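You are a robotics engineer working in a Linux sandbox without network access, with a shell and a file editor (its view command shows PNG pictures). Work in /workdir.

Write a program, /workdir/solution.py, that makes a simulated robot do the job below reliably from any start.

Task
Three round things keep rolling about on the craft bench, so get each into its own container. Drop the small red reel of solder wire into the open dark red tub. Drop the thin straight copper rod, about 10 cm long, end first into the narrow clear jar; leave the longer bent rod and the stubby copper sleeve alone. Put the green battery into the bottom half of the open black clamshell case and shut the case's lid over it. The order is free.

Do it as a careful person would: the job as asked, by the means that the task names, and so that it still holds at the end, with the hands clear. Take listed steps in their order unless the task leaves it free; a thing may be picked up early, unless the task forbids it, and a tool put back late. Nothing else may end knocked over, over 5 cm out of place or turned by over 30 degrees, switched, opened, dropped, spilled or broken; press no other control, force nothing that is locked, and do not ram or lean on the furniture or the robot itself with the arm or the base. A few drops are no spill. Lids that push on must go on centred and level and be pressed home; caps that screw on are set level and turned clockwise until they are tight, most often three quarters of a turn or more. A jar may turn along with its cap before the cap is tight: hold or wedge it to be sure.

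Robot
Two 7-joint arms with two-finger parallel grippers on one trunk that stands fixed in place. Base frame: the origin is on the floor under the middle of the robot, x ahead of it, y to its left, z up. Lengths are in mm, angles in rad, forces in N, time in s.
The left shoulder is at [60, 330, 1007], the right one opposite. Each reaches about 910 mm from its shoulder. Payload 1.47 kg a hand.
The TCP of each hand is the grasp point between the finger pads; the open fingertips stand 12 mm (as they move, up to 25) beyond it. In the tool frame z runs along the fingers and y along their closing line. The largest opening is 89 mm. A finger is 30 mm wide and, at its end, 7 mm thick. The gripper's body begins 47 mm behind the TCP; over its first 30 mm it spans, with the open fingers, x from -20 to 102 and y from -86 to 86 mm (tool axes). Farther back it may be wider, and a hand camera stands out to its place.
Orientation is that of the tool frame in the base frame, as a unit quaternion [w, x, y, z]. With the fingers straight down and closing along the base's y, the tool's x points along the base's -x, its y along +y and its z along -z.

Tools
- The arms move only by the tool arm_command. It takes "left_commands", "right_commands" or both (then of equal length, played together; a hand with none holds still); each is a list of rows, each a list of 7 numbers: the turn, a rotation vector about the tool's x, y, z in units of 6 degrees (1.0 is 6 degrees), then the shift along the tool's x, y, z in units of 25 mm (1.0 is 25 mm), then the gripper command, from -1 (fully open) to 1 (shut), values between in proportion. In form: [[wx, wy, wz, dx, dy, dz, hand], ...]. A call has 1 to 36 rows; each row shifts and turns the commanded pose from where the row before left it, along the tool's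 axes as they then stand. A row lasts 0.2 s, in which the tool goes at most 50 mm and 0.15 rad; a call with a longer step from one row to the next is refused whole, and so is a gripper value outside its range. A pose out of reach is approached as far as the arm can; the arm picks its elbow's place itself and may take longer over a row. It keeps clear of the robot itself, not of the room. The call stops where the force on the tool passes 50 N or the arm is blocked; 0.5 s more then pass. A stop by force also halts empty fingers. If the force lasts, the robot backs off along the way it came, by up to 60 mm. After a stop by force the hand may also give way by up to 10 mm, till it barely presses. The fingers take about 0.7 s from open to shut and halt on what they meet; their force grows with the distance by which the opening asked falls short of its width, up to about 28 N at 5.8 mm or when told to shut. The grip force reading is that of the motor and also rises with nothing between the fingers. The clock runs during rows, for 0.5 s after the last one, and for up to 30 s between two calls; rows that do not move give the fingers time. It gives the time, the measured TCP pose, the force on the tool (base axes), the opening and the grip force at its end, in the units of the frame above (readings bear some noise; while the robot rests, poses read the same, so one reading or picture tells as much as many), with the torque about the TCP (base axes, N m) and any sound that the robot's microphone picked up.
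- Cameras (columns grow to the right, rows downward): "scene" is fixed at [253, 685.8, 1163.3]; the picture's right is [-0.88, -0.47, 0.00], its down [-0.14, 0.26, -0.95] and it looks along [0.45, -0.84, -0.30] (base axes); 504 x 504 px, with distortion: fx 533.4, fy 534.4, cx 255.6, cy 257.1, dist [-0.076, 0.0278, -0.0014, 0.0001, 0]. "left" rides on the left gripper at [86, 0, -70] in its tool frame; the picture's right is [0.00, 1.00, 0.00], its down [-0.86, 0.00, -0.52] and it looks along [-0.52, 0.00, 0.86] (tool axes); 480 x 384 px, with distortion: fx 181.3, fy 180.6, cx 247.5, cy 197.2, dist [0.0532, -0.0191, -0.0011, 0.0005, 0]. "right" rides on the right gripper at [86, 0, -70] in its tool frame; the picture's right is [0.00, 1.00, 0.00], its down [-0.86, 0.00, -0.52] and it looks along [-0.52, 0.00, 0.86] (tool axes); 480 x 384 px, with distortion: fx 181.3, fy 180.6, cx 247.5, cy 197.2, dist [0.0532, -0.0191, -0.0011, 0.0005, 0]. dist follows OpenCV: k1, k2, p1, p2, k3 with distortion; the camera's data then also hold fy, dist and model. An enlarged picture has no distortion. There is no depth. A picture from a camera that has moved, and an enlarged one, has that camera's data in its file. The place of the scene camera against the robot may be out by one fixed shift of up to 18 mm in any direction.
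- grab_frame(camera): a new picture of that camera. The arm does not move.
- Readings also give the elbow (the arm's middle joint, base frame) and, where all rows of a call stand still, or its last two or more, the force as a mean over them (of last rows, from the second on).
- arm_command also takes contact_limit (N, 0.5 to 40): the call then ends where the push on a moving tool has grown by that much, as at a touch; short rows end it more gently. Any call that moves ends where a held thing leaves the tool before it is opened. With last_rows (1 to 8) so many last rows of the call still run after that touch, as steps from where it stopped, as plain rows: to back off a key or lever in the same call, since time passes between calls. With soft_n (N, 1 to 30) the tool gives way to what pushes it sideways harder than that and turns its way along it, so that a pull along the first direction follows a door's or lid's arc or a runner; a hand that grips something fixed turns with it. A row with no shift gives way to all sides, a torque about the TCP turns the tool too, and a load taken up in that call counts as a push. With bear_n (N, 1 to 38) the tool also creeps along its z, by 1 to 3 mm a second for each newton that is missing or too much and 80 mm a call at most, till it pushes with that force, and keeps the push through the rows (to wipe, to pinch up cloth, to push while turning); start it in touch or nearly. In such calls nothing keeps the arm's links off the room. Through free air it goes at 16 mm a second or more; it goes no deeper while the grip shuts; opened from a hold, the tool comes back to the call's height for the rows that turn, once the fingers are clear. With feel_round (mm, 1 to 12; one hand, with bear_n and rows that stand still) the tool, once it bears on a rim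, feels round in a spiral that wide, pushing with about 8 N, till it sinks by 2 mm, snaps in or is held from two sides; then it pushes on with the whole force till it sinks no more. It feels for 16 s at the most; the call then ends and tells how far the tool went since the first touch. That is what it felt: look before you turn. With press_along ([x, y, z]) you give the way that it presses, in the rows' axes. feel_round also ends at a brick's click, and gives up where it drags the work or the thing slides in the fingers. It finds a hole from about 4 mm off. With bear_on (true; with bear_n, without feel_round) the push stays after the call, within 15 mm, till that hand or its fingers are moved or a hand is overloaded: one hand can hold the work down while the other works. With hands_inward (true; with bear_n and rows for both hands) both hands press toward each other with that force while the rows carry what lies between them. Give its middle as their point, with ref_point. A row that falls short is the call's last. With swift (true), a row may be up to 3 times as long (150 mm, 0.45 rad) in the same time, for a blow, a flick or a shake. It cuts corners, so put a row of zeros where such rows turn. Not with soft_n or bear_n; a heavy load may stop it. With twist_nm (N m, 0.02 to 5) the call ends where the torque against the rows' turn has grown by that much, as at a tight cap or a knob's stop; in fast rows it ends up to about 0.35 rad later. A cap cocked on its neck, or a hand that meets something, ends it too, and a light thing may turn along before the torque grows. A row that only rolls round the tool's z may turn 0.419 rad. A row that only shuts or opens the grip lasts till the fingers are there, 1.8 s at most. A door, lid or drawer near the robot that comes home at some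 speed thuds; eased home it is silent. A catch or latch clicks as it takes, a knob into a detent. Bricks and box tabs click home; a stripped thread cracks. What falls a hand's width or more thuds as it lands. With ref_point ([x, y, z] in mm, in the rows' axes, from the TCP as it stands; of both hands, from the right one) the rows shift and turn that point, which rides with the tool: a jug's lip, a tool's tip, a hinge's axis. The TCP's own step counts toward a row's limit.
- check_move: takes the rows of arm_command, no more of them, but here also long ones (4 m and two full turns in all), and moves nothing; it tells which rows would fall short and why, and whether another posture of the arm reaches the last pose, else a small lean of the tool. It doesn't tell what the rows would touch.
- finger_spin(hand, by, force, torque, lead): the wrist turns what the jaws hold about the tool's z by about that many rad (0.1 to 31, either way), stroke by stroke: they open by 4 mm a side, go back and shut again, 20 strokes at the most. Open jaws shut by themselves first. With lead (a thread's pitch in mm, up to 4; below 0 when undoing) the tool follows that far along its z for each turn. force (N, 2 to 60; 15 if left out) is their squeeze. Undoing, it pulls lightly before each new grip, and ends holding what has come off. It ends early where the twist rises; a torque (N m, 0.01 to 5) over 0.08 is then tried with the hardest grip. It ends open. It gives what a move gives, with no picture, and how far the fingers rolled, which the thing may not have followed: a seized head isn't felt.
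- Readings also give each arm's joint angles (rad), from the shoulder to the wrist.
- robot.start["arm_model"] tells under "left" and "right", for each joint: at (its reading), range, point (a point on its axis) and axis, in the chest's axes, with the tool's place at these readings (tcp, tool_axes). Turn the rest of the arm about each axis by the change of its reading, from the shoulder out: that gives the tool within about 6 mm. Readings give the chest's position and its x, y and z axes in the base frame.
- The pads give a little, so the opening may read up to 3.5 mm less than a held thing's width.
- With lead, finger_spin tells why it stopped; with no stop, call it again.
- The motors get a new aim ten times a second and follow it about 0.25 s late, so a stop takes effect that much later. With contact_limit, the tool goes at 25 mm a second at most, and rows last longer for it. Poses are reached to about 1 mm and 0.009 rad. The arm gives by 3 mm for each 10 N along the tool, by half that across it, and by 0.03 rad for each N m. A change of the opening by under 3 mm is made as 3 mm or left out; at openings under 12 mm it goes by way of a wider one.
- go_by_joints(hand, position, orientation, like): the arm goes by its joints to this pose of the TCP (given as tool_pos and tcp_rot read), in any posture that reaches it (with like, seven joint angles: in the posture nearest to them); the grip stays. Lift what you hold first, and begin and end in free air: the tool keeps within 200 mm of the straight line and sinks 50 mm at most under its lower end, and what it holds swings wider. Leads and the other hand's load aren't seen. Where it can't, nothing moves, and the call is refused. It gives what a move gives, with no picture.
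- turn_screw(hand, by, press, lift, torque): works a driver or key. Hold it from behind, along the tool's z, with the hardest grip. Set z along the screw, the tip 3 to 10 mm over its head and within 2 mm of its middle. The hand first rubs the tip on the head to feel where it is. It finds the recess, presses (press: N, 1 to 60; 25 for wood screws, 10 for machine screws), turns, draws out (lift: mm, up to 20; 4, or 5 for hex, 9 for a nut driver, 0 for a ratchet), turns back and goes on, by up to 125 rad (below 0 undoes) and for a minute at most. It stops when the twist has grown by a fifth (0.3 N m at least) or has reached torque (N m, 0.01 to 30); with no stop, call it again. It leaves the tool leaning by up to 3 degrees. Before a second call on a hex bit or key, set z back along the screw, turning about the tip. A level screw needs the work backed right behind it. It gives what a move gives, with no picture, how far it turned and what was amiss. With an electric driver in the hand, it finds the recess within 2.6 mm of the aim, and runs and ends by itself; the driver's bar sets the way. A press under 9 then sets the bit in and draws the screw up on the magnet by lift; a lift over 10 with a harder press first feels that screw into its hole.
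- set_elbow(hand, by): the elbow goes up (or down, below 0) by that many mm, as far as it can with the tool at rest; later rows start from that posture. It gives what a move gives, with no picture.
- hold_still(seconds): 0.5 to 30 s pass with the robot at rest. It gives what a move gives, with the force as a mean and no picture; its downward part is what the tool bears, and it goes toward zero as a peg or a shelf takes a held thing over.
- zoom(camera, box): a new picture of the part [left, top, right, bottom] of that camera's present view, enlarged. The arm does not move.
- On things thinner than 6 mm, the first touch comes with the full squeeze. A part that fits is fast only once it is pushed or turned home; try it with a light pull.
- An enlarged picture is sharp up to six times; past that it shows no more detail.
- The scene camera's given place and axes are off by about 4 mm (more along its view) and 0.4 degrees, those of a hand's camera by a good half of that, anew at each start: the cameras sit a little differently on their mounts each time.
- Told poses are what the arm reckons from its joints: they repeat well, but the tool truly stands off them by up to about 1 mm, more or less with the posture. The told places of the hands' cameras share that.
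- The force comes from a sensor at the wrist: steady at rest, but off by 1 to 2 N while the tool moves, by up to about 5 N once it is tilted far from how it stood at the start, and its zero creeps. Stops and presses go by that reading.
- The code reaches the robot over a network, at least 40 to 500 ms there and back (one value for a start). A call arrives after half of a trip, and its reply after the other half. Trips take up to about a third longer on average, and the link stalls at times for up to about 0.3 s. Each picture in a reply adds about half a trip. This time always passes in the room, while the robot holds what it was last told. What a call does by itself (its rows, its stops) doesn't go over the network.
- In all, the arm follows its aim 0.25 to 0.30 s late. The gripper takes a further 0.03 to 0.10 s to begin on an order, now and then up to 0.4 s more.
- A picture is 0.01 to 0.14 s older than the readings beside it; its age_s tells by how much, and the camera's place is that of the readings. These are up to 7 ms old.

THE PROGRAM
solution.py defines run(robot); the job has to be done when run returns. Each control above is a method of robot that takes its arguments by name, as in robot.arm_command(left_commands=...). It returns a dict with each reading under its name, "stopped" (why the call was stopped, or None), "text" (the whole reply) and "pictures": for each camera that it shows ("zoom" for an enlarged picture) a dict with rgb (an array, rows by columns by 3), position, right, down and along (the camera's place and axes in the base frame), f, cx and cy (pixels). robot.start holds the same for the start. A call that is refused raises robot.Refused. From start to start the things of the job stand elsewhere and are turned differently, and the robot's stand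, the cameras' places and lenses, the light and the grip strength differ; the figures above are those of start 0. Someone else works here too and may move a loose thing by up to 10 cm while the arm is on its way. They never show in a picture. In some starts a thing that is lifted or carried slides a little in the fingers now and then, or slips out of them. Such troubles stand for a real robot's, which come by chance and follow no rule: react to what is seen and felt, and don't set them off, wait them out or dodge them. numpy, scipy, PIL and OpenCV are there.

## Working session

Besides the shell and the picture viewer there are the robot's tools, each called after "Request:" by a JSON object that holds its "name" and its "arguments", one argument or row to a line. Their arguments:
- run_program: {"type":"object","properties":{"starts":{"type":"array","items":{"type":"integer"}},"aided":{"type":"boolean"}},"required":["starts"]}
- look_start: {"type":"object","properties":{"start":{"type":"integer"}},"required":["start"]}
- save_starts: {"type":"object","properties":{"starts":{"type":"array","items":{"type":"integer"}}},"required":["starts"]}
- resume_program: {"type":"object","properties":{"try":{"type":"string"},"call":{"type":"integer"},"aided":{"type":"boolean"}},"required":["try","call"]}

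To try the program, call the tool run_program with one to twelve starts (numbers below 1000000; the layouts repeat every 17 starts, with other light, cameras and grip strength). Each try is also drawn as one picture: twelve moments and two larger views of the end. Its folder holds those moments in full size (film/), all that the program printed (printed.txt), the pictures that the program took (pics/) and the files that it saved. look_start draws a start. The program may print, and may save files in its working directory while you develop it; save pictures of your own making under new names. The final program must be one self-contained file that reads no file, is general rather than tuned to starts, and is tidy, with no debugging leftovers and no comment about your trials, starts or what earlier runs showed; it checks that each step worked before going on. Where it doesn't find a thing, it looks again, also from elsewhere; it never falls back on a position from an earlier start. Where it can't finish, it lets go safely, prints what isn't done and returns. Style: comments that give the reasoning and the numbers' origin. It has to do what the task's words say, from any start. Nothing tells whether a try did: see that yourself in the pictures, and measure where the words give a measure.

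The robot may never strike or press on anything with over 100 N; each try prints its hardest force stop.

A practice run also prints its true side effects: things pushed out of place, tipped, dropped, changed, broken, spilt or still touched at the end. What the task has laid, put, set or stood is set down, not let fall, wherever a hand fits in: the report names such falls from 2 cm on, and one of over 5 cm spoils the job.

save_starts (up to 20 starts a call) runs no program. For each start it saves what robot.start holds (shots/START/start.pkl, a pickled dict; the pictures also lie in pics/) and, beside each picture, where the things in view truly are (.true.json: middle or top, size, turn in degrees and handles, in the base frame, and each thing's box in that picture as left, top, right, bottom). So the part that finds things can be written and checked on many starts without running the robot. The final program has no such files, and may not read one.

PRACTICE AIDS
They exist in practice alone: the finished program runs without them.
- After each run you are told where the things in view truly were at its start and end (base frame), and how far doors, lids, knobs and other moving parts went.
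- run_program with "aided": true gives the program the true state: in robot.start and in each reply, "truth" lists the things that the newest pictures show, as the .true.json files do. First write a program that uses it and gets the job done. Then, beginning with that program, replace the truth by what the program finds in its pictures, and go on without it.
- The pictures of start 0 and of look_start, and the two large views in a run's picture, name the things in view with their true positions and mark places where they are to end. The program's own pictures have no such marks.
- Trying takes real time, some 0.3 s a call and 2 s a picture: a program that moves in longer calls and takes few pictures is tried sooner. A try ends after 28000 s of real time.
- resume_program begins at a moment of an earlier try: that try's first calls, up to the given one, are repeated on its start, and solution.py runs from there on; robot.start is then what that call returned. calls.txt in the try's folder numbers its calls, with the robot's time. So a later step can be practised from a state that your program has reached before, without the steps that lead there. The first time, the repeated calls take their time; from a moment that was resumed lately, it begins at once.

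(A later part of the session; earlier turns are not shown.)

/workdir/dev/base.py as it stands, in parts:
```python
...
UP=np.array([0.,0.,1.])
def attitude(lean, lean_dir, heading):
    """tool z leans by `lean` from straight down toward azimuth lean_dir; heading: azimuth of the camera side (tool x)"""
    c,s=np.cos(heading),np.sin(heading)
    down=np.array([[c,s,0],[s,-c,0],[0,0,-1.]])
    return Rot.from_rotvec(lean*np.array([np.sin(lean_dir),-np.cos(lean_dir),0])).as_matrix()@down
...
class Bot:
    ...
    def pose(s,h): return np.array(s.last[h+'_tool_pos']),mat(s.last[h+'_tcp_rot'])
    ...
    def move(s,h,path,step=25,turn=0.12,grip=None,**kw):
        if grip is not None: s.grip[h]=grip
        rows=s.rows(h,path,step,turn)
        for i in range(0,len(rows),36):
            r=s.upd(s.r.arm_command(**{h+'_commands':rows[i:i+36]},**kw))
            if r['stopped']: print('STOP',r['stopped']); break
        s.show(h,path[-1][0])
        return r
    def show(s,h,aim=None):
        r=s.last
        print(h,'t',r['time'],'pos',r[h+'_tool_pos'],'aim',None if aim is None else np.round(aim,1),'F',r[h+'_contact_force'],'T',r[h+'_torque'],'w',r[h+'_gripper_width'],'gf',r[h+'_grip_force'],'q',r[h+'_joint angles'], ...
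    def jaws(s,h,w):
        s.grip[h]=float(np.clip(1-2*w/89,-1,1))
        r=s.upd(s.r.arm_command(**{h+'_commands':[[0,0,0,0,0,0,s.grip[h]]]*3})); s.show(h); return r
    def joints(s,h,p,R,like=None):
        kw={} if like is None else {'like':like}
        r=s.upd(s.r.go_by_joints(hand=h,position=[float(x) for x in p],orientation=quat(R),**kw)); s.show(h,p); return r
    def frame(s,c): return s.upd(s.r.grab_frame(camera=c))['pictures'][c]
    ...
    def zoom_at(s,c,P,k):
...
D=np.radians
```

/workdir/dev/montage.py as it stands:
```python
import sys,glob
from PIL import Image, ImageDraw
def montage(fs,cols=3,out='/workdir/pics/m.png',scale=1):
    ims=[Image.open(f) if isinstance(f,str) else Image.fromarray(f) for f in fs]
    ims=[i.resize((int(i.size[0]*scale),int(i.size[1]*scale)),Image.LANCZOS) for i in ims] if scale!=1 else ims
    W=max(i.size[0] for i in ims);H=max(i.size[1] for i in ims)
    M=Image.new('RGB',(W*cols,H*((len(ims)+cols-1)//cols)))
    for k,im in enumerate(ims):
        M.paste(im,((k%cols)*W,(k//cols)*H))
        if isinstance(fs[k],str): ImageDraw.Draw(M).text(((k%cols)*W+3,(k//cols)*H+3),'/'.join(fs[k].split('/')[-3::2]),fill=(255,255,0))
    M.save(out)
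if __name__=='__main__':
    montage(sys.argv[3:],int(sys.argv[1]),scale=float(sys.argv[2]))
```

Request:
{"name": "run_program", "arguments": {
  "starts": [0],
  "aided": true
}}

```text
start 0: the program ran to its end; ended at 27 s after 19 calls; force stops 0; side effects: none; picture: runs/004_start0/film.png
truly, at the start (base frame, mm): solder wire reel middle [609.0, -45.0, 739.0], turned -180.0 degrees; dark red tub middle [740.0, 150.0, 767.0], turned -180.0 degrees; rechargeable battery middle [610.0, 90.0, 732.0], turned -180.0 degrees; shell case top [746.0, -136.0, 727.0], turned -162.0 degrees; short copper rod middle [680.0, 15.0, 728.0], turned -180.0 degrees; clear parts jar middle [800.0, 20.0, 771.0], turned -180.0 degrees; clamshell case lid middle [771.0, -213.0, 809.0], turned to 95.0 degrees (shut 0.0, open 95.0)
truly, at the end (base frame, mm): solder wire reel middle [609.0, -45.0, 739.0], turned -180.0 degrees; dark red tub middle [740.0, 150.0, 767.0], turned -180.0 degrees; rechargeable battery middle [610.0, 90.0, 732.0], turned -180.0 degrees; shell case top [746.0, -136.0, 727.0], turned -162.0 degrees; short copper rod middle [680.0, 15.0, 728.0], turned -180.0 degrees; clear parts jar middle [800.0, 20.0, 771.0], turned -180.0 degrees; clamshell case lid middle [771.0, -213.0, 809.0], turned to 95.0 degrees (shut 0.0, open 95.0); copper sleeve middle [630.0, -290.0, 729.0], turned -180.0 degrees; black clamshell case middle [746.0, -136.0, 739.0], turned -162.0 degrees; pliers middle [698.0, -402.0, 731.0], turned -175.0 degrees; grey bench mat middle [802.0, 253.0, 724.0], turned -180.0 degrees
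truly, parts that move: clamshell case lid turns from 0 (shut) to 95 (open) degrees: 95 at the start, 95 to 95 on the way, 95 at the end
right t 3.4 pos [399.6, -379.7, 1050.2] aim [ 400 -380 1050] F [0.1, 0.2, 0.1] T [-0.03, 0.02, -0.01] w 88.8 gf 0.0 q [-0.087, -0.461, -0.049, 2.241, -0.019, 1.363, -0.122] {}
left t 6.8 pos [560.4, 19.9, 1049.9] aim [ 560.   20. 1050.] F [-0.1, -0.2, 0.0] T [0.04, 0.0, 0.0] w 88.8 gf 0.1 q [0.058, 0.492, 0.717, 1.258, -0.314, 1.504, -0.401] {}
left t 8.1 pos [560.2, 19.9, 1049.8] aim None F [-0.2, -0.1, 0.0] T [0.02, -0.02, 0.0] w 88.8 gf 0.0 q [0.059, 0.492, 0.716, 1.258, -0.314, 1.504, -0.403] {"left joints allow a turn about the tool's z of": [2.793, -3.665]}
left t 10.0 pos [560.2, 19.9, 1049.8] aim None F [-0.1, -0.1, -0.1] T [0.01, 0.0, 0.0] w 58.0 gf 0.0 q [0.059, 0.492, 0.716, 1.258, -0.314, 1.504, -0.403] {"left joints allow a turn about the tool's z of": [2.793, -3.665]}
left t 11.9 pos [560.2, 19.9, 1049.8] aim None F [-0.2, -0.1, 0.0] T [0.01, -0.02, 0.0] w 24.8 gf 0.0 q [0.059, 0.492, 0.716, 1.258, -0.314, 1.504, -0.403] {"left joints allow a turn about the tool's z of": [2.793, -3.665]}
left t 13.9 pos [560.2, 19.9, 1049.8] aim None F [-0.2, -0.1, 0.0] T [0.01, -0.02, 0.0] w 0.0 gf 23.1 q [0.059, 0.492, 0.716, 1.258, -0.314, 1.504, -0.403] {"left joints allow a turn about the tool's z of": [2.793, -3.665]}
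left t 17.6 pos [559.5, 20.2, 1050.1] aim [ 560.   20. 1050.] F [0.3, 0.2, 0.3] T [-0.03, 0.05, 0.0] w 0.0 gf 22.9 q [0.234, 0.429, 0.447, 1.276, -0.182, 1.471, 1.093] {"left joints allow a turn about the tool's z of": [4.363, -2.094]}
left t 18.9 pos [559.7, 20.4, 1049.9] aim None F [0.0, 0.0, 0.1] T [0.0, 0.01, 0.0] w 0.0 gf 23.2 q [0.232, 0.431, 0.447, 1.276, -0.182, 1.471, 1.091] {"left joints allow a turn about the tool's z of": [4.363, -2.094]}
left t 21.1 pos [559.7, 20.4, 1049.9] aim None F [0.0, 0.1, 0.2] T [-0.01, 0.01, -0.01] w 88.8 gf 0.1 q [0.232, 0.431, 0.447, 1.276, -0.182, 1.471, 1.091] {"left joints allow a turn about the tool's z of": [4.363, -2.094]}
left t 24.0 pos [519.1, 199.0, 1029.2] aim [ 520  200 1030] F [-0.2, -0.1, 0.4] T [0.0, 0.02, 0.01] w 88.8 gf 0.1 q [-0.749, -0.644, 0.815, 2.658, -1.065, -0.295, 1.421] {"left joints allow a turn about the tool's z of": [5.411, -3.84]}
right t 26.9 pos [519.5, -199.8, 1029.7] aim [ 520 -200 1030] F [-0.5, 1.7, -0.3] T [-0.13, -0.08, -0.23] w 88.8 gf 0.1 q [-0.531, -0.567, 0.855, 2.772, -0.049, -0.236, 0.525] {"right joints allow a turn about the tool's z of": [3.84, -5.411]}
```

```bash
cd /workdir/dev; cat > g.py <<'EOF'
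import pickle,numpy as np,cv2,glob
from montage import montage
out=pickle.load(open('../runs/004_start0/out.pkl','rb'))
ims=[]
for k,((p,R),pic,w) in enumerate(out):
    ax=R[:,1] if k<4 else R[:,0]
    u,v=np.meshgrid(np.arange(-110,110,.45),np.arange(-170,45,.45))
    P=p+u[...,None]*ax+v[...,None]*R[:,2]
    c=(P-pic['position'])@np.array([pic['right'],pic['down'],pic['along']]).T
    im=cv2.remap(pic['rgb'],(pic['cx']+pic['f']*c[...,0]/c[...,2]).astype('f4'),(pic['cy']+pic['f']*c[...,1]/c[...,2]).astype('f4'),cv2.INTER_LINEAR)
    im=(255*(im/255.)**.6).astype('u1')
    for g in range(-100,101,20):
        x=int((g+110)/.45); im[::3,x]=(0,255,0); cv2.putText(im,str(g),(x-10,10),0,.35,(255,255,0))
    for g in range(-160,41,20):
        y=int((g+170)/.45); im[y,::3]=(0,255,0); cv2.putText(im,str(g),(0,y),0,.35,(255,255,0))
    ims.append(im)
montage(ims+sorted(glob.glob('../runs/004_start0/pics/*.png'))[-2:],3)
EOF
python3 g.py
```

```text
(no output)
```

View /workdir/pics/m.png

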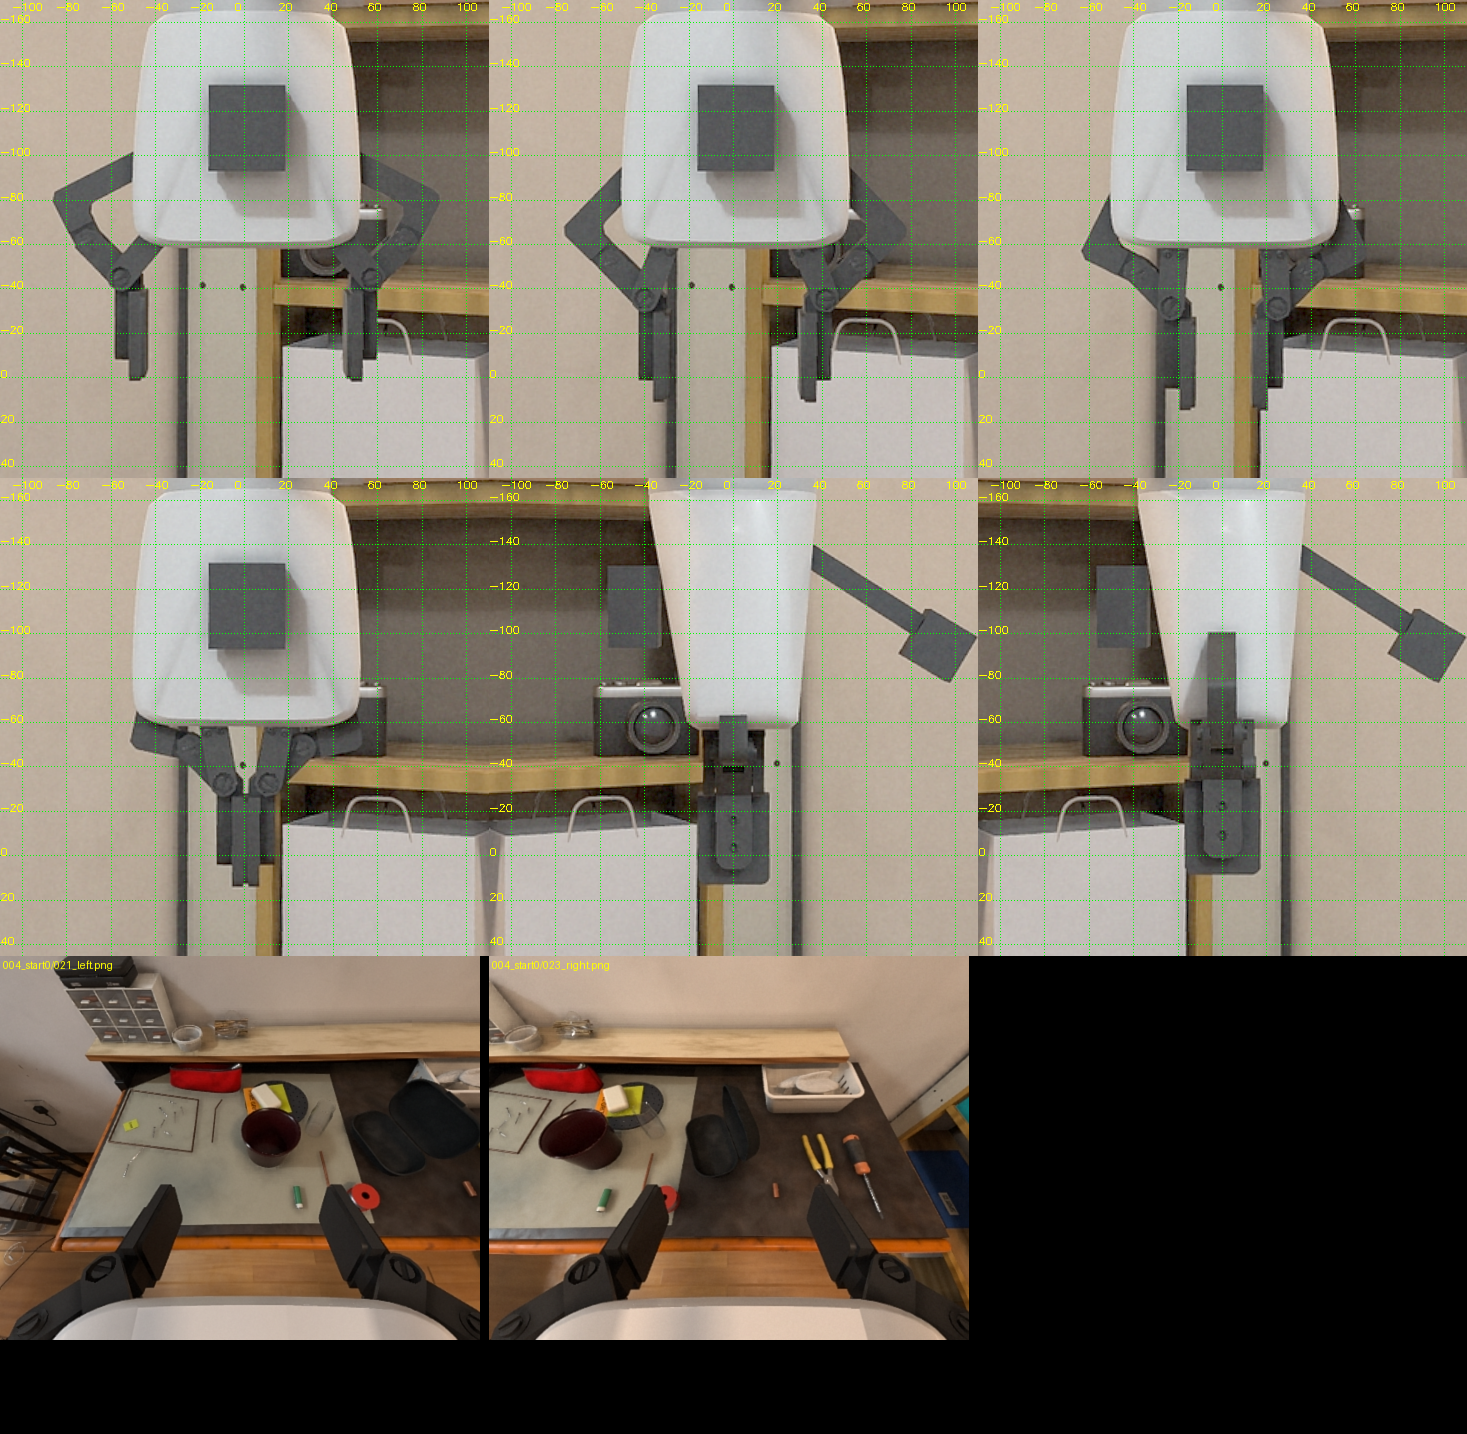

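```bash
cd /workdir/dev; cat > e3.py <<'EOF'
def run(robot):
    b=Bot(robot); T=b.truth
    b.joints('left',[400,380,1050],attitude(0,0,0),[0.0,0,0,1.8,0,0.8,0.0])
    h='right'
    R=attitude(D(15),0,0)
    B=np.array(T['rechargeable battery']['centre'])
    b.joints(h,[520,0,950],R,[0.5,0,0,1.8,0,0.8,0.5])
    tip=lambda P,R:np.array(P)-R@[0,0,24.5]
    b.move(h,[(tip(B+[0,0,40],R),R)],grip=0.1)
    b.frame(h)
    b.move(h,[(tip(B+[0,0,-12],R),R)],step=5,contact_limit=3)
    p,_=b.pose(h)
    b.move(h,[(p+[0,0,2],R)])
    b.jaws(h,0); b.frame(h)
    p,_=b.pose(h); off=R.T@(B-p)
    b.move(h,[(p+[0,0,60],R)]); b.frame(h); print(T['rechargeable battery'])
    C=np.array(T['shell case']['top']); yaw=D(18); u=np.array([np.cos(yaw),np.sin(yaw),0]); n=np.array([u[1],-u[0],0])
    R2=attitude(D(15),yaw,yaw)
    G=C-25*u-10*n+[0,0,7]
    b.move(h,[([600,-100,830],R2),(G-R2@off+[0,0,70],R2)]); b.frame(h)
    b.move(h,[(G-R2@off+[0,0,10],R2)])
    b.move(h,[(G-R2@off+[0,0,-8],R2)],step=5,contact_limit=3); b.frame(h);print(T['rechargeable battery'])
    b.jaws(h,26); b.frame(h);print(T['rechargeable battery'])
    p,_=b.pose(h); b.move(h,[(p+[0,0,180],R2)]); b.frame(h);print(T['rechargeable battery'])
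    b.jaws(h,0)
    H=np.array(T['clamshell case lid']['pivot'])
    arc=lambda a,r=92:tip(H-n*r*np.cos(D(a))+UP*r*np.sin(D(a)),R2)
    b.move(h,[(arc(130)+[0,0,70],R2),(arc(130),R2)])
    b.zoom_at('scene',H+[0,0,40],3)
    for a in range(120,19,-10):
        r=b.move(h,[(arc(a+5),R2),(arc(a),R2)],step=4,contact_limit=8); b.zoom_at('scene',H+[0,0,40],3); print(a,T['clamshell case lid']['now'],T['clamshell case lid']['pivot'])
        if r['stopped']: break
EOF
cat base.py e3.py > ../solution.py
```

```text
(no output)
```

Request:
{"name": "run_program", "arguments": {
  "starts": [0],
  "aided": true
}}

```text
start 0: the program ran to its end; ended at 58 s after 44 calls; force stops 0; side effects: shell case lid is still touched; picture: runs/005_start0/film.png
truly, at the start (base frame, mm): solder wire reel middle [609.0, -45.0, 739.0], turned -180.0 degrees; dark red tub middle [740.0, 150.0, 767.0], turned -180.0 degrees; rechargeable battery middle [610.0, 90.0, 732.0], turned -180.0 degrees; shell case top [746.0, -136.0, 727.0], turned -162.0 degrees; short copper rod middle [680.0, 15.0, 728.0], turned -180.0 degrees; clear parts jar middle [800.0, 20.0, 771.0], turned -180.0 degrees; clamshell case lid middle [771.0, -213.0, 809.0], turned to 95.0 degrees (shut 0.0, open 95.0)
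truly, at the end (base frame, mm): solder wire reel middle [609.0, -45.0, 739.0], turned -180.0 degrees; dark red tub middle [740.0, 150.0, 767.0], turned -180.0 degrees; rechargeable battery middle [719.0, -133.0, 734.0], turned -162.0 degrees; short copper rod middle [680.0, 15.0, 728.0], turned -180.0 degrees; clear parts jar middle [800.0, 20.0, 771.0], turned -180.0 degrees; clamshell case lid middle [746.0, -135.0, 779.0], turned to -0.0 degrees (shut 0.0, open 95.0); black clamshell case middle [746.0, -136.0, 739.0], turned -162.0 degrees; copper sleeve middle [630.0, -290.0, 729.0], turned -180.0 degrees; round soldering plate middle [900.0, 115.0, 728.0], turned -180.0 degrees; pliers middle [698.0, -402.0, 731.0], turned -175.0 degrees; white polishing bar middle [902.0, 147.0, 747.0], turned -152.0 degrees; yellow sandpaper packet middle [905.0, 145.0, 733.0], turned -172.0 degrees; ball of cotton wadding middle [918.0, -400.0, 768.0], turned -180.0 degrees; white parts basket middle [925.0, -400.0, 763.0], turned -180.0 degrees; grey bench mat middle [802.0, 253.0, 724.0], turned -180.0 degrees; cross screwdriver middle [670.0, -500.0, 738.0], turned -176.0 degrees
truly, parts that move: clamshell case lid turns from 0 (shut) to 95 (open) degrees: 95 at the start, -0 to 95 on the way, -0 at the end
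 [3.491, -3.316]}
90 63.1 [762.0, -187.0, 756.0]
right t 45.1 pos [751.0, -174.3, 869.8] aim [ 751.  -173.8  870.3] F [0.0, -0.1, -0.2] T [-0.04, -0.04, -0.01] w 0.0 gf 23.0 q [0.168, 0.73, 0.066, 1.36, -0.024, 0.787, -0.087] {"right joints allow a turn about the tool's z of": [3.491, -3.316]}
80 54.1 [762.0, -187.0, 756.0]
right t 47.3 pos [746.4, -158.0, 866.3] aim [ 746.2 -159.   866.1] F [0.1, 0.0, 0.0] T [-0.02, 0.01, -0.01] w 0.0 gf 22.9 q [0.197, 0.737, 0.061, 1.356, -0.035, 0.792, -0.056] {"right joints allow a turn about the tool's z of": [3.491, -3.316]}
70 44.2 [762.0, -187.0, 756.0]
right t 49.2 pos [741.7, -145.5, 859.7] aim [ 741.8 -145.2  859.3] F [0.0, 0.2, -0.4] T [-0.03, -0.02, -0.01] w 0.0 gf 22.7 q [0.215, 0.742, 0.063, 1.368, -0.033, 0.777, -0.028] {"right joints allow a turn about the tool's z of": [3.491, -3.316]}
60 34.4 [762.0, -187.0, 756.0]
right t 51.4 pos [737.8, -133.0, 849.5] aim [ 737.7 -132.7  850.1] F [0.2, 0.0, -0.2] T [0.01, 0.01, 0.0] w 0.0 gf 22.8 q [0.236, 0.745, 0.061, 1.396, -0.045, 0.735, -0.017] {"right joints allow a turn about the tool's z of": [3.491, -3.491]}
50 24.5 [762.0, -187.0, 756.0]
right t 53.3 pos [734.8, -121.4, 838.7] aim [ 734.2 -121.9  838.8] F [-0.1, 0.0, -0.4] T [0.0, -0.03, 0.0] w 0.0 gf 23.1 q [0.26, 0.768, 0.054, 1.388, -0.052, 0.73, 0.014] {"right joints allow a turn about the tool's z of": [3.491, -3.491]}
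40 15.1 [762.0, -187.0, 756.0]
right t 55.2 pos [731.2, -114.1, 825.8] aim [ 731.3 -113.2  825.7] F [-0.2, 0.2, -0.2] T [-0.04, -0.04, -0.02] w 0.0 gf 22.7 q [0.272, 0.777, 0.052, 1.414, -0.056, 0.686, 0.03] {"right joints allow a turn about the tool's z of": [3.491, -3.491]}
30 5.7 [762.0, -187.0, 756.0]
STOP stopped in row 6 (right hand): the force on the tool changed by as much as was asked; the commanded pose now lies on the row's line, as far along as the tool got
right t 57.7 pos [729.5, -108.3, 817.3] aim [ 729.3 -106.7  811.1] F [0.3, 0.4, 0.1] T [-0.04, 0.0, -0.01] w 0.0 gf 22.3 q [0.283, 0.798, 0.051, 1.4, -0.059, 0.688, 0.04] {'stopped': "stopped in row 6 (right hand): the force on the tool changed by as much as was asked; the commanded pose now lies on the row's line, as far along as the tool got", "right joints allow a turn about the tool's z of": [3.491, -3.491], 'heard': 'thud', 'stopped in row 6 (right hand)': "the force on the tool changed by as much as was asked; the commanded pose now lies on the row's line, as far along as the tool got"}
20 -0.0 [762.0, -187.0, 756.0]
```

```bash
cd /workdir; sed 's/{"right joints[^}]*}//' runs/005_start0/printed.txt | cut -c1-330 | head -32; python3 dev/montage.py 4 0.75 $(ls runs/005_start0/pics/*.png | tail -n +4 | sed -n '1,8p;10p;12p;16p;19p')
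```

```text
left t 3.6 pos [400.1, 380.3, 1049.8] aim [ 400  380 1050] F [0.1, -0.1, 0.3] T [0.02, 0.0, 0.0] w 88.8 gf 0.0 q [-0.084, -0.461, -0.049, 2.243, -0.024, 1.36, -0.124] {}
right t 8.1 pos [520.0, 0.0, 950.1] aim [520   0 950] F [-0.5, 0.1, -0.1] T [-0.02, -0.07, 0.0] w 88.8 gf 0.0 q [0.768, 0.197, -0.101, 1.915, -0.19, 0.838, 0.78] {}
right t 10.4 pos [604.9, 90.9, 796.2] aim [603.7  90.  795.7] F [-0.3, 0.1, -0.1] T [-0.01, -0.06, -0.01] w 40.5 gf 0.1 q [0.757, 0.808, -0.082, 1.431, -0.171, 0.71, 0.829] 
STOP stopped in row 11 (right hand): the force on the tool changed by as much as was asked; the commanded pose now lies on the row's line, as far along as the tool got
right t 13.6 pos [603.8, 89.4, 751.9] aim [603.7  90.  743.7] F [-0.6, 0.1, 0.6] T [-0.06, -0.03, -0.02] w 40.5 gf 0.4 q [0.759, 0.883, -0.087, 1.438, -0.176, 0.63, 0.846] {'stopped': "stopped in row 11 (right hand): the force on the tool changed by as much as was asked; the commanded pose now lies on the row's line, as far alon
right t 14.5 pos [603.9, 89.6, 754.1] aim [603.8  89.4 753.9] F [0.0, 0.3, -0.5] T [-0.06, -0.02, -0.02] w 40.5 gf 0.2 q [0.756, 0.878, -0.084, 1.442, -0.178, 0.63, 0.838] 
right t 16.2 pos [603.8, 89.6, 753.8] aim None F [-0.1, 0.3, -0.4] T [-0.06, -0.03, -0.01] w 14.0 gf 28.1 q [0.756, 0.878, -0.084, 1.442, -0.178, 0.63, 0.838] 
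right t 17.8 pos [603.5, 89.5, 813.3] aim [603.8  89.6 813.8] F [-0.4, 0.1, -1.2] T [-0.03, -0.09, 0.0] w 14.0 gf 28.0 q [0.756, 0.775, -0.079, 1.433, -0.168, 0.745, 0.82] 
{'name': 'rechargeable battery', 'centre': [610.0, 90.0, 792.0], 'size': [50.0, 14.0, 14.0], 'yaw': 180.0, 'tilt': 2, 'foot_top_z': [784.0, 799.0]}
right t 21.3 pos [713.9, -135.8, 826.4] aim [ 713.4 -136.5  825.8] F [0.3, 0.4, -0.1] T [-0.04, 0.04, -0.01] w 14.0 gf 28.5 q [0.232, 0.698, 0.066, 1.55, -0.054, 0.63, 0.009] 
right t 22.9 pos [712.7, -137.2, 765.3] aim [ 713.4 -136.5  765.8] F [-0.3, 0.1, -0.3] T [-0.01, -0.04, -0.01] w 14.0 gf 28.3 q [0.234, 0.803, 0.061, 1.559, -0.063, 0.52, 0.003] 
STOP stopped in row 4 (right hand): the force on the tool changed by as much as was asked; the commanded pose now lies on the row's line, as far along as the tool got
right t 24.4 pos [713.4, -136.8, 755.7] aim [ 713.4 -136.5  747.8] F [0.2, 0.2, 0.0] T [-0.03, -0.02, -0.02] w 14.0 gf 27.6 q [0.234, 0.826, 0.061, 1.552, -0.063, 0.504, 0.003] {'stopped': "stopped in row 4 (right hand): the force on the tool changed by as much as was asked; the commanded pose now lies on the row's line, as far 
{'name': 'rechargeable battery', 'centre': [719.0, -135.0, 734.0], 'size': [50.0, 14.0, 14.0], 'yaw': -162.0, 'tilt': 2, 'foot_top_z': [727.0, 741.0]}
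right t 26.1 pos [713.4, -136.7, 755.7] aim None F [-0.1, 0.2, -0.1] T [-0.04, -0.03, -0.02] w 26.0 gf 0.0 q [0.236, 0.826, 0.061, 1.55, -0.063, 0.506, 0.003] 
{'name': 'rechargeable battery', 'centre': [719.0, -133.0, 734.0], 'size': [50.0, 14.0, 14.0], 'yaw': -162.0, 'tilt': 22, 'foot_top_z': [725.0, 743.0]}
right t 28.8 pos [713.7, -136.9, 935.5] aim [ 713.4 -136.7  935.7] F [-0.1, 0.2, 0.0] T [-0.03, -0.02, -0.02] w 26.0 gf 0.0 q [0.234, 0.567, 0.072, 1.431, -0.054, 0.887, 0.009] 
{'name': 'rechargeable battery', 'centre': [719.0, -133.0, 734.0], 'size': [50.0, 14.0, 14.0], 'yaw': -162.0, 'tilt': 22, 'foot_top_z': [725.0, 743.0]}
right t 30.6 pos [713.3, -136.2, 935.7] aim None F [-0.2, 0.3, -0.2] T [-0.04, -0.04, -0.02] w 0.0 gf 22.9 q [0.236, 0.567, 0.072, 1.433, -0.056, 0.887, 0.01] 
right t 34.1 pos [775.8, -246.0, 850.2] aim [ 774.2 -245.2  850.1] F [0.0, 0.0, -0.5] T [0.0, -0.02, -0.01] w 0.0 gf 22.6 q [0.047, 0.813, 0.08, 1.274, 0.01, 0.799, -0.229] 
right t 37.0 pos [769.4, -232.2, 857.9] aim [ 770.2 -232.7  859.3] F [-0.2, 0.0, -0.3] T [0.0, -0.05, 0.0] w 0.0 gf 22.5 q [0.073, 0.78, 0.073, 1.309, -0.002, 0.794, -0.199] 
120 89.1 [762.0, -187.0, 756.0]
right t 39.1 pos [766.8, -218.2, 866.6] aim [ 765.7 -218.9  866.1] F [0.1, -0.3, -0.5] T [-0.02, -0.04, 0.0] w 0.0 gf 22.6 q [0.103, 0.771, 0.066, 1.297, -0.01, 0.82, -0.159] 
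110 80.3 [762.0, -187.0, 756.0]
right t 41.1 pos [759.7, -203.8, 870.6] aim [ 760.9 -204.2  870.3] F [0.1, 0.0, -0.1] T [0.01, 0.0, 0.0] w 0.0 gf 22.8 q [0.12, 0.742, 0.07, 1.337, -0.012, 0.799, -0.145] 
100 71.2 [762.0, -187.0, 756.0]
right t 43.0 pos [756.2, -189.1, 872.0] aim [ 756.  -189.   871.7] F [0.2, 0.0, 0.0] T [-0.05, -0.02, -0.02] w 0.0 gf 22.7 q [0.14, 0.745, 0.072, 1.326, -0.014, 0.82, -0.12] 
90 63.1 [762.0, -187.0, 756.0]
right t 45.1 pos [751.0, -174.3, 869.8] aim [ 751.  -173.8  870.3] F [0.0, -0.1, -0.2] T [-0.04, -0.04, -0.01] w 0.0 gf 23.0 q [0.168, 0.73, 0.066, 1.36, -0.024, 0.787, -0.087] 
80 54.1 [762.0, -187.0, 756.0]
right t 47.3 pos [746.4, -158.0, 866.3] aim [ 746.2 -159.   866.1] F [0.1, 0.0, 0.0] T [-0.02, 0.01, -0.01] w 0.0 gf 22.9 q [0.197, 0.737, 0.061, 1.356, -0.035, 0.792, -0.056] 
70 44.2 [762.0, -187.0, 756.0]
```

View /workdir/pics/m.png

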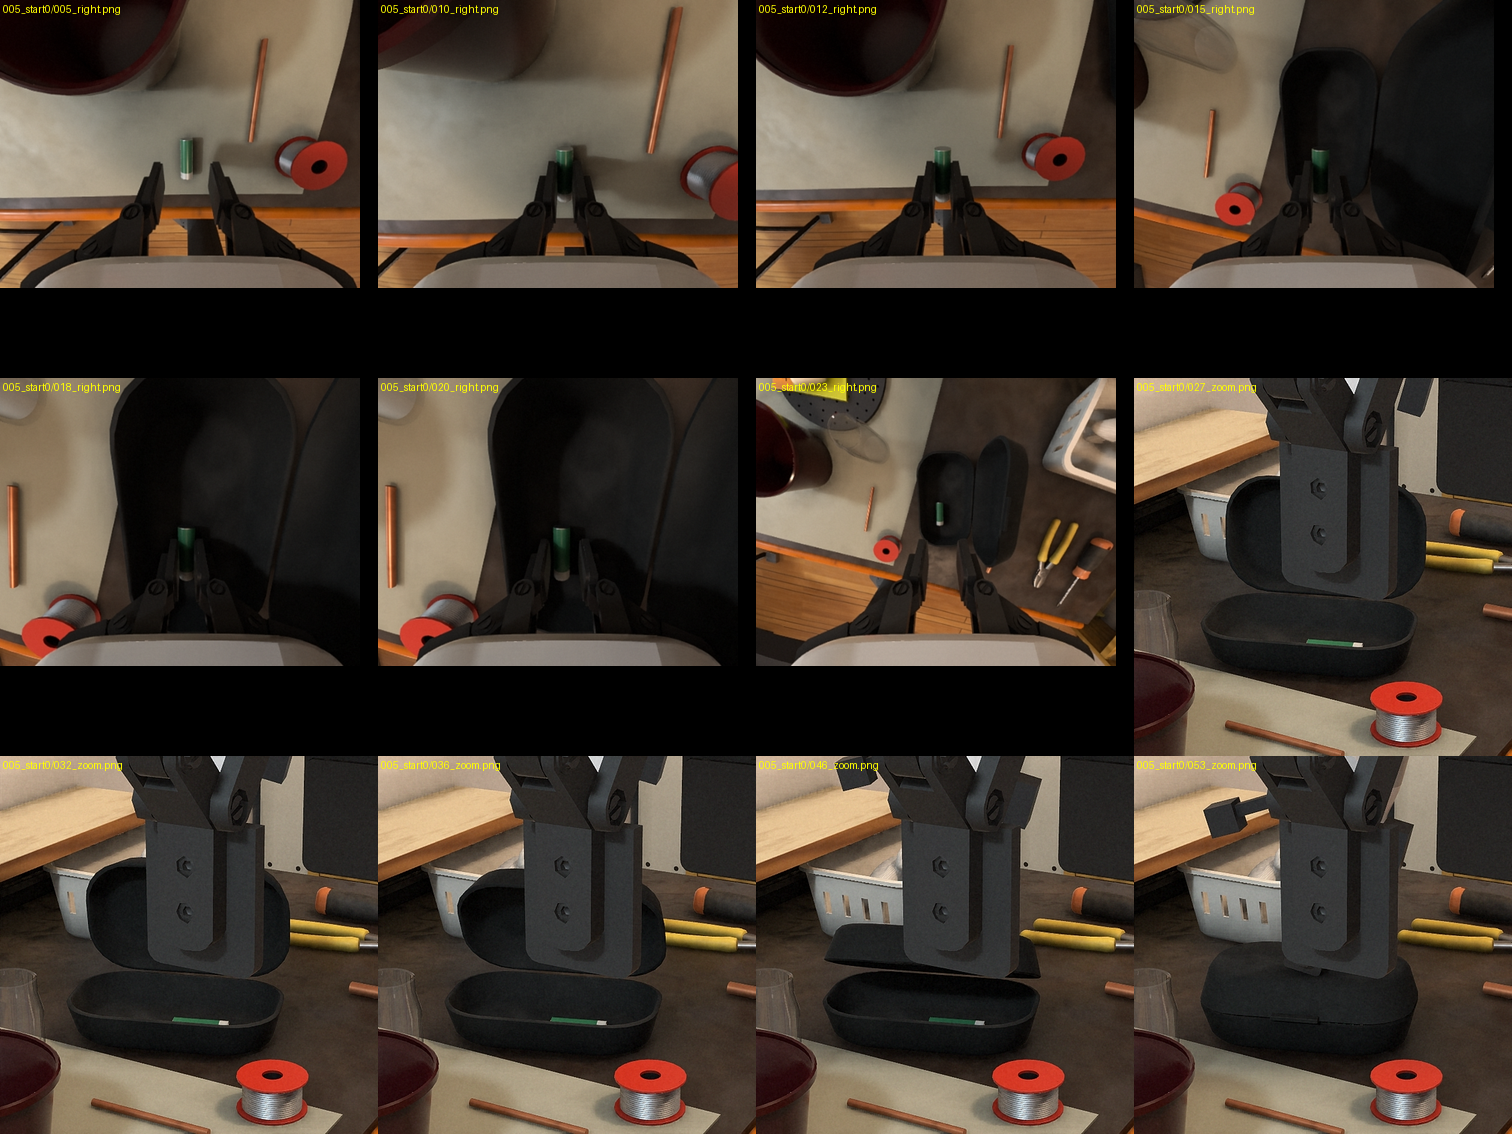

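```bash
cd /workdir/dev; cat >> base.py <<'EOF'
def params(R,az):
    z=R[:,2]; lean=np.arccos(np.clip(-z[2],-1,1)); d=np.arctan2(z[1],z[0])
    x=(Rot.from_rotvec(-lean*np.array([np.sin(d),-np.cos(d),0])).as_matrix()@R)[:,0]
    hd=(np.arctan2(x[1],x[0])-az+np.pi)%(2*np.pi)-np.pi+az
    return np.array([lean*np.cos(d),lean*np.sin(d),hd])
def fromp(v): return attitude(np.hypot(v[0],v[1]),np.arctan2(v[1],v[0]),v[2])
def sweep(p0,v0,p1,v1,n=6):
    return [(np.array(p0)+(np.array(p1)-p0)*t,fromp(np.array(v0)+(np.array(v1)-v0)*t)) for t in np.linspace(0,1,n+1)[1:]]
EOF
cat > e4.py <<'EOF'
def run(robot):
    b=Bot(robot); T=b.truth
    rod=np.array(T['short copper rod']['centre']); J=np.array(T['clear parts jar']['centre'])
    b.joints('left',[480,260,1030],attitude(D(31),0,0),[0.3,0,0,1.8,0,0.8,0.3])
    b.joints('right',[480,-200,1030],attitude(D(31),0,0),[0.3,0,0,1.8,0,0.8,0.3])
    h='right'; S=np.array([60,-330.]); az=np.arctan2(*(J[:2]-S)[::-1])
    def plan(al,opt,daz,sg):
        v0=np.array([D(31),0,0]); p0=b.pose(h)[0]
        v1=np.array([D(al),0,0 if opt=='B' else sg*np.pi]); R1=fromp(v1)
        G=rod+[-38,0,0]; p1=G-R1@[0,0,25]+[0,0,15*np.sin(D(al))-2]
        be=D(90-al); a=az+D(daz)
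        v2=np.array([be*np.cos(a),be*np.sin(a),a+(sg*np.pi if opt=='B' else 0)]); R2=fromp(v2)
        tipT=R1.T@(rod+[50,0,0]-p1)
        p2=np.array([J[0],J[1],817+15])-R2@tipT
        return [sweep(p0,v0,p1+[0,0,100],v1),[(p1,R1)],[(p1+[0,0,130],R1)],sweep(p1+[0,0,130],v1,p2,v2),[(p2-[0,0,80],R2)]]
    for al in [10,25,40]:
      for opt in 'BD':
        for sg in (1,-1):
          for daz in ([-25,0,25] if opt=='B' else [0]):
            rows=b.rows(h,sum(plan(al,opt,daz,sg),[]),1000,3)
            print(al,opt,sg,daz,robot.check_move(right_commands=rows)['text'][:170])
EOF
cat base.py e4.py > ../solution.py
```

```text
(no output)
```

Request:
{"name": "run_program", "arguments": {
  "starts": [15],
  "aided": true
}}

```text
start 15: the program ran to its end; ended at 11 s after 26 calls; force stops 0; side effects: none; picture: runs/006_start15/film.png
truly, at the start (base frame, mm): solder wire reel middle [659.0, -45.0, 739.0], turned -180.0 degrees; dark red tub middle [790.0, 150.0, 767.0], turned -180.0 degrees; rechargeable battery middle [660.0, 90.0, 732.0], turned -180.0 degrees; shell case top [796.0, -136.0, 727.0], turned -162.0 degrees; short copper rod middle [730.0, 15.0, 728.0], turned -180.0 degrees; clear parts jar middle [850.0, 20.0, 771.0], turned -180.0 degrees; clamshell case lid middle [821.0, -213.0, 809.0], turned to 95.0 degrees (shut 0.0, open 95.0)
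truly, at the end (base frame, mm): solder wire reel middle [659.0, -45.0, 739.0], turned -180.0 degrees; dark red tub middle [790.0, 150.0, 767.0], turned -180.0 degrees; rechargeable battery middle [660.0, 90.0, 732.0], turned -180.0 degrees; shell case top [796.0, -136.0, 727.0], turned -162.0 degrees; short copper rod middle [730.0, 15.0, 728.0], turned -180.0 degrees; clear parts jar middle [850.0, 20.0, 771.0], turned -180.0 degrees; clamshell case lid middle [821.0, -213.0, 809.0], turned to 95.0 degrees (shut 0.0, open 95.0); copper sleeve middle [680.0, -290.0, 729.0], turned -180.0 degrees; black clamshell case middle [796.0, -136.0, 739.0], turned -162.0 degrees
truly, parts that move: clamshell case lid turns from 0 (shut) to 95 (open) degrees: 95 at the start, 95 to 95 on the way, 95 at the end
left t 4.2 pos [480.1, 259.8, 1030.0] aim [ 480  260 1030] F [-1.1, 0.4, 0.1] T [-0.05, -0.13, -0.03] w 88.8 gf 0.1 q [0.696, -0.597, -0.449, 2.538, -0.613, 0.695, 0.635] {}
right t 8.6 pos [480.2, -199.8, 1030.1] aim [ 480 -200 1030] F [-0.1, 0.7, -0.3] T [-0.09, -0.07, -0.07] w 88.8 gf 0.0 q [0.62, -0.483, -0.236, 2.489, -0.501, 0.672, 0.709] {}
10 B 1 -25 every row is in reach
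10 B 1 0 every row is in reach
10 B 1 25 right hand would fall short: row 14, 15 (row 14: joint 7 at its end (1 is at the shoulder); short by 10.0 mm and 0.262 rad; another posture of the arm reaches the last po
10 B -1 -25 right hand would fall short: row 14, 15 (row 14: joint 7 at its end (1 is at the shoulder); short by 13.0 mm and 0.279 rad; another posture of the arm reaches the last po
10 B -1 0 every row is in reach
10 B -1 25 every row is in reach
10 D 1 0 every row is in reach
10 D -1 0 right hand would fall short: row 6, 7, 8, 9, 15 (row 6: joint 7 at its end (1 is at the shoulder); short by 13.0 mm and 0.122 rad; another posture of the arm reaches the 
25 B 1 -25 every row is in reach
25 B 1 0 every row is in reach
25 B 1 25 right hand would fall short: row 14, 15 (row 14: joint 7 at its end (1 is at the shoulder); short by 7.0 mm and 0.175 rad; another posture of the arm reaches the last pos
25 B -1 -25 right hand would fall short: row 14, 15 (row 14: joint 7 at its end (1 is at the shoulder); short by 11.0 mm and 0.227 rad; another posture of the arm reaches the last po
25 B -1 0 every row is in reach
25 B -1 25 every row is in reach
25 D 1 0 every row is in reach
25 D -1 0 right hand would fall short: row 6, 7, 8 (row 6: joint 7 at its end (1 is at the shoulder); short by 5.0 mm and 0.035 rad; another posture of the arm reaches the last pos
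40 B 1 -25 every row is in reach
40 B 1 0 every row is in reach
40 B 1 25 right hand would fall short: row 14, 15 (row 14: joint 7 at its end (1 is at the shoulder); short by 8.0 mm and 0.192 rad; another posture of the arm reaches the last pos
40 B -1 -25 right hand would fall short: row 14, 15 (row 14: joint 7 at its end (1 is at the shoulder); short by 12.0 mm and 0.244 rad; another posture of the arm reaches the last po
40 B -1 0 every row is in reach
40 B -1 25 every row is in reach
40 D 1 0 every row is in reach
40 D -1 0 every row is in reach
```

```bash
cd /workdir; cat runs/006_start15/printed.txt | cut -c1-200
```

```text
left t 4.2 pos [480.1, 259.8, 1030.0] aim [ 480  260 1030] F [-1.1, 0.4, 0.1] T [-0.05, -0.13, -0.03] w 88.8 gf 0.1 q [0.696, -0.597, -0.449, 2.538, -0.613, 0.695, 0.635] {}
right t 8.6 pos [480.2, -199.8, 1030.1] aim [ 480 -200 1030] F [-0.1, 0.7, -0.3] T [-0.09, -0.07, -0.07] w 88.8 gf 0.0 q [0.62, -0.483, -0.236, 2.489, -0.501, 0.672, 0.709] {}
10 B 1 -25 every row is in reach
10 B 1 0 every row is in reach
10 B 1 25 right hand would fall short: row 14, 15 (row 14: joint 7 at its end (1 is at the shoulder); short by 10.0 mm and 0.262 rad; another posture of the arm reaches the last po
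10 B -1 -25 right hand would fall short: row 14, 15 (row 14: joint 7 at its end (1 is at the shoulder); short by 13.0 mm and 0.279 rad; another posture of the arm reaches the last po
10 B -1 0 every row is in reach
10 B -1 25 every row is in reach
10 D 1 0 every row is in reach
10 D -1 0 right hand would fall short: row 6, 7, 8, 9, 15 (row 6: joint 7 at its end (1 is at the shoulder); short by 13.0 mm and 0.122 rad; another posture of the arm reaches the 
25 B 1 -25 every row is in reach
25 B 1 0 every row is in reach
25 B 1 25 right hand would fall short: row 14, 15 (row 14: joint 7 at its end (1 is at the shoulder); short by 7.0 mm and 0.175 rad; another posture of the arm reaches the last pos
25 B -1 -25 right hand would fall short: row 14, 15 (row 14: joint 7 at its end (1 is at the shoulder); short by 11.0 mm and 0.227 rad; another posture of the arm reaches the last po
25 B -1 0 every row is in reach
25 B -1 25 every row is in reach
25 D 1 0 every row is in reach
25 D -1 0 right hand would fall short: row 6, 7, 8 (row 6: joint 7 at its end (1 is at the shoulder); short by 5.0 mm and 0.035 rad; another posture of the arm reaches the last pos
40 B 1 -25 every row is in reach
40 B 1 0 every row is in reach
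40 B 1 25 right hand would fall short: row 14, 15 (row 14: joint 7 at its end (1 is at the shoulder); short by 8.0 mm and 0.192 rad; another posture of the arm reaches the last pos
40 B -1 -25 right hand would fall short: row 14, 15 (row 14: joint 7 at its end (1 is at the shoulder); short by 12.0 mm and 0.244 rad; another posture of the arm reaches the last po
40 B -1 0 every row is in reach
40 B -1 25 every row is in reach
40 D 1 0 every row is in reach
40 D -1 0 every row is in reach
```

```bash
cd /workdir/dev; cat > e5.py <<'EOF'
def run(robot):
    b=Bot(robot); T=b.truth
    rod=np.array(T['short copper rod']['centre']); J=np.array(T['clear parts jar']['centre'])
    b.joints('left',[520,260,1000],attitude(D(31),0,0),[0.3,0,0,1.8,0,0.8,0.3])
    b.joints('right',[480,-200,1030],attitude(D(31),0,0),[0.3,0,0,1.8,0,0.8,0.3])
    h='right'; S=np.array([60,-330.]); az=np.arctan2(*(J[:2]-S)[::-1])
    al,opt,daz,sg=25,'B',-10,1
    v0=np.array([D(31),0,0]); p0=b.pose(h)[0]
    v1=np.array([D(al),0,0 if opt=='B' else sg*np.pi]); R1=fromp(v1)
    G=rod+[-38,0,0]; p1=G-R1@[-15,0,25]
    b.move(h,sweep(p0,v0,p1+[0,0,60],v1),grip=0.4); b.frame(h)
    b.move(h,[(p1+[0,0,5],R1)])
    b.move(h,[(p1+[0,0,-10],R1)],step=2,contact_limit=3)
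    p1=b.pose(h)[0]+[0,0,0.5]; b.move(h,[(p1,R1)]); b.jaws(h,0); b.frame(h);print(T['short copper rod'])
    p1=b.pose(h)[0]
    be=D(90-al); a=az+D(daz)
    v2=np.array([be*np.cos(a),be*np.sin(a),a+(sg*np.pi if opt=='B' else 0)]); R2=fromp(v2)
    tipT=R1.T@(rod+[50,0,0]-p1)
    p2=np.array([J[0],J[1],817+15])-R2@tipT
    b.move(h,[(p1+[0,0,30],R1)]); b.frame(h);print(T['short copper rod'])
    q=p1+[0,0,130]
    b.move(h,[(q,R1)]); b.move(h,sweep(q,v1,p2-[70,0,0],v2)); b.frame(h); b.zoom_at('left',p2,2); print(T['short copper rod'])
    b.move(h,[(p2,R2)]); b.frame(h); b.zoom_at('left',p2-[0,0,50],2); print(T['short copper rod'])
    b.move(h,[(p2-[0,0,110],R2)],step=5,contact_limit=2); b.frame(h); b.zoom_at('left',p2-[0,0,110],3); print(T['short copper rod'])
    p=b.pose(h)[0]; b.move(h,[(p+[0,0,2],R2)]); b.jaws(h,25);b.zoom_at('left',p2-[0,0,110],3); print(T['short copper rod'],T['clear parts jar'])
    b.move(h,[(p+[-40,0,60],R2)])
    b.move(h,sweep(p+[-40,0,60],v2,[480,-260,1030],v0)); b.zoom_at('left',J,4); b.zoom_at('right',J,4)
    h='left'
    reel=np.array(T['solder wire reel']['centre']); tub=np.array(T['dark red tub']['centre'])
    v1=np.array([D(10),0,D(-20)]); az=D(-20); v1=np.array([D(10)*np.cos(az),D(10)*np.sin(az),az]); R1=fromp(v1)
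    p1=reel+[0,0,-4]-R1@[0,0,22]
    b.move(h,sweep(b.pose(h)[0],v0,p1+[0,0,120],v1),grip=-0.7); b.frame(h)
    b.move(h,[(p1,R1)]); b.jaws(h,0); b.frame(h)
    b.move(h,[(p1+[0,0,100],R1)]);  b.frame(h); print(T['solder wire reel'])
    p2=p1+(tub-reel)*[1,1,0]
    b.move(h,[(p2+[0,0,100],R1)]);  b.frame(h)
    b.move(h,[(p2+[0,0,0],R1)],step=5,contact_limit=3);  b.frame(h); b.zoom_at('right',tub+[0,0,50],3); print(T['solder wire reel'],T['dark red tub'])
    p=b.pose(h)[0]; b.move(h,[(p+[0,0,2],R1)]); b.jaws(h,64); b.frame(h); b.move(h,[(p+[0,0,150],R1)]); b.frame(h)
EOF
cat base.py e5.py | sed "s/'text','time','truth','pictures'/'text','time','truth','pictures','stopped in','left joints','right joints'/" > ../solution.py; sed -i "s/'text','time','truth','pictures')/'text','time','truth','pictures','stopped','left joints','right joints')/" base.py
```

```text
(no output)
```

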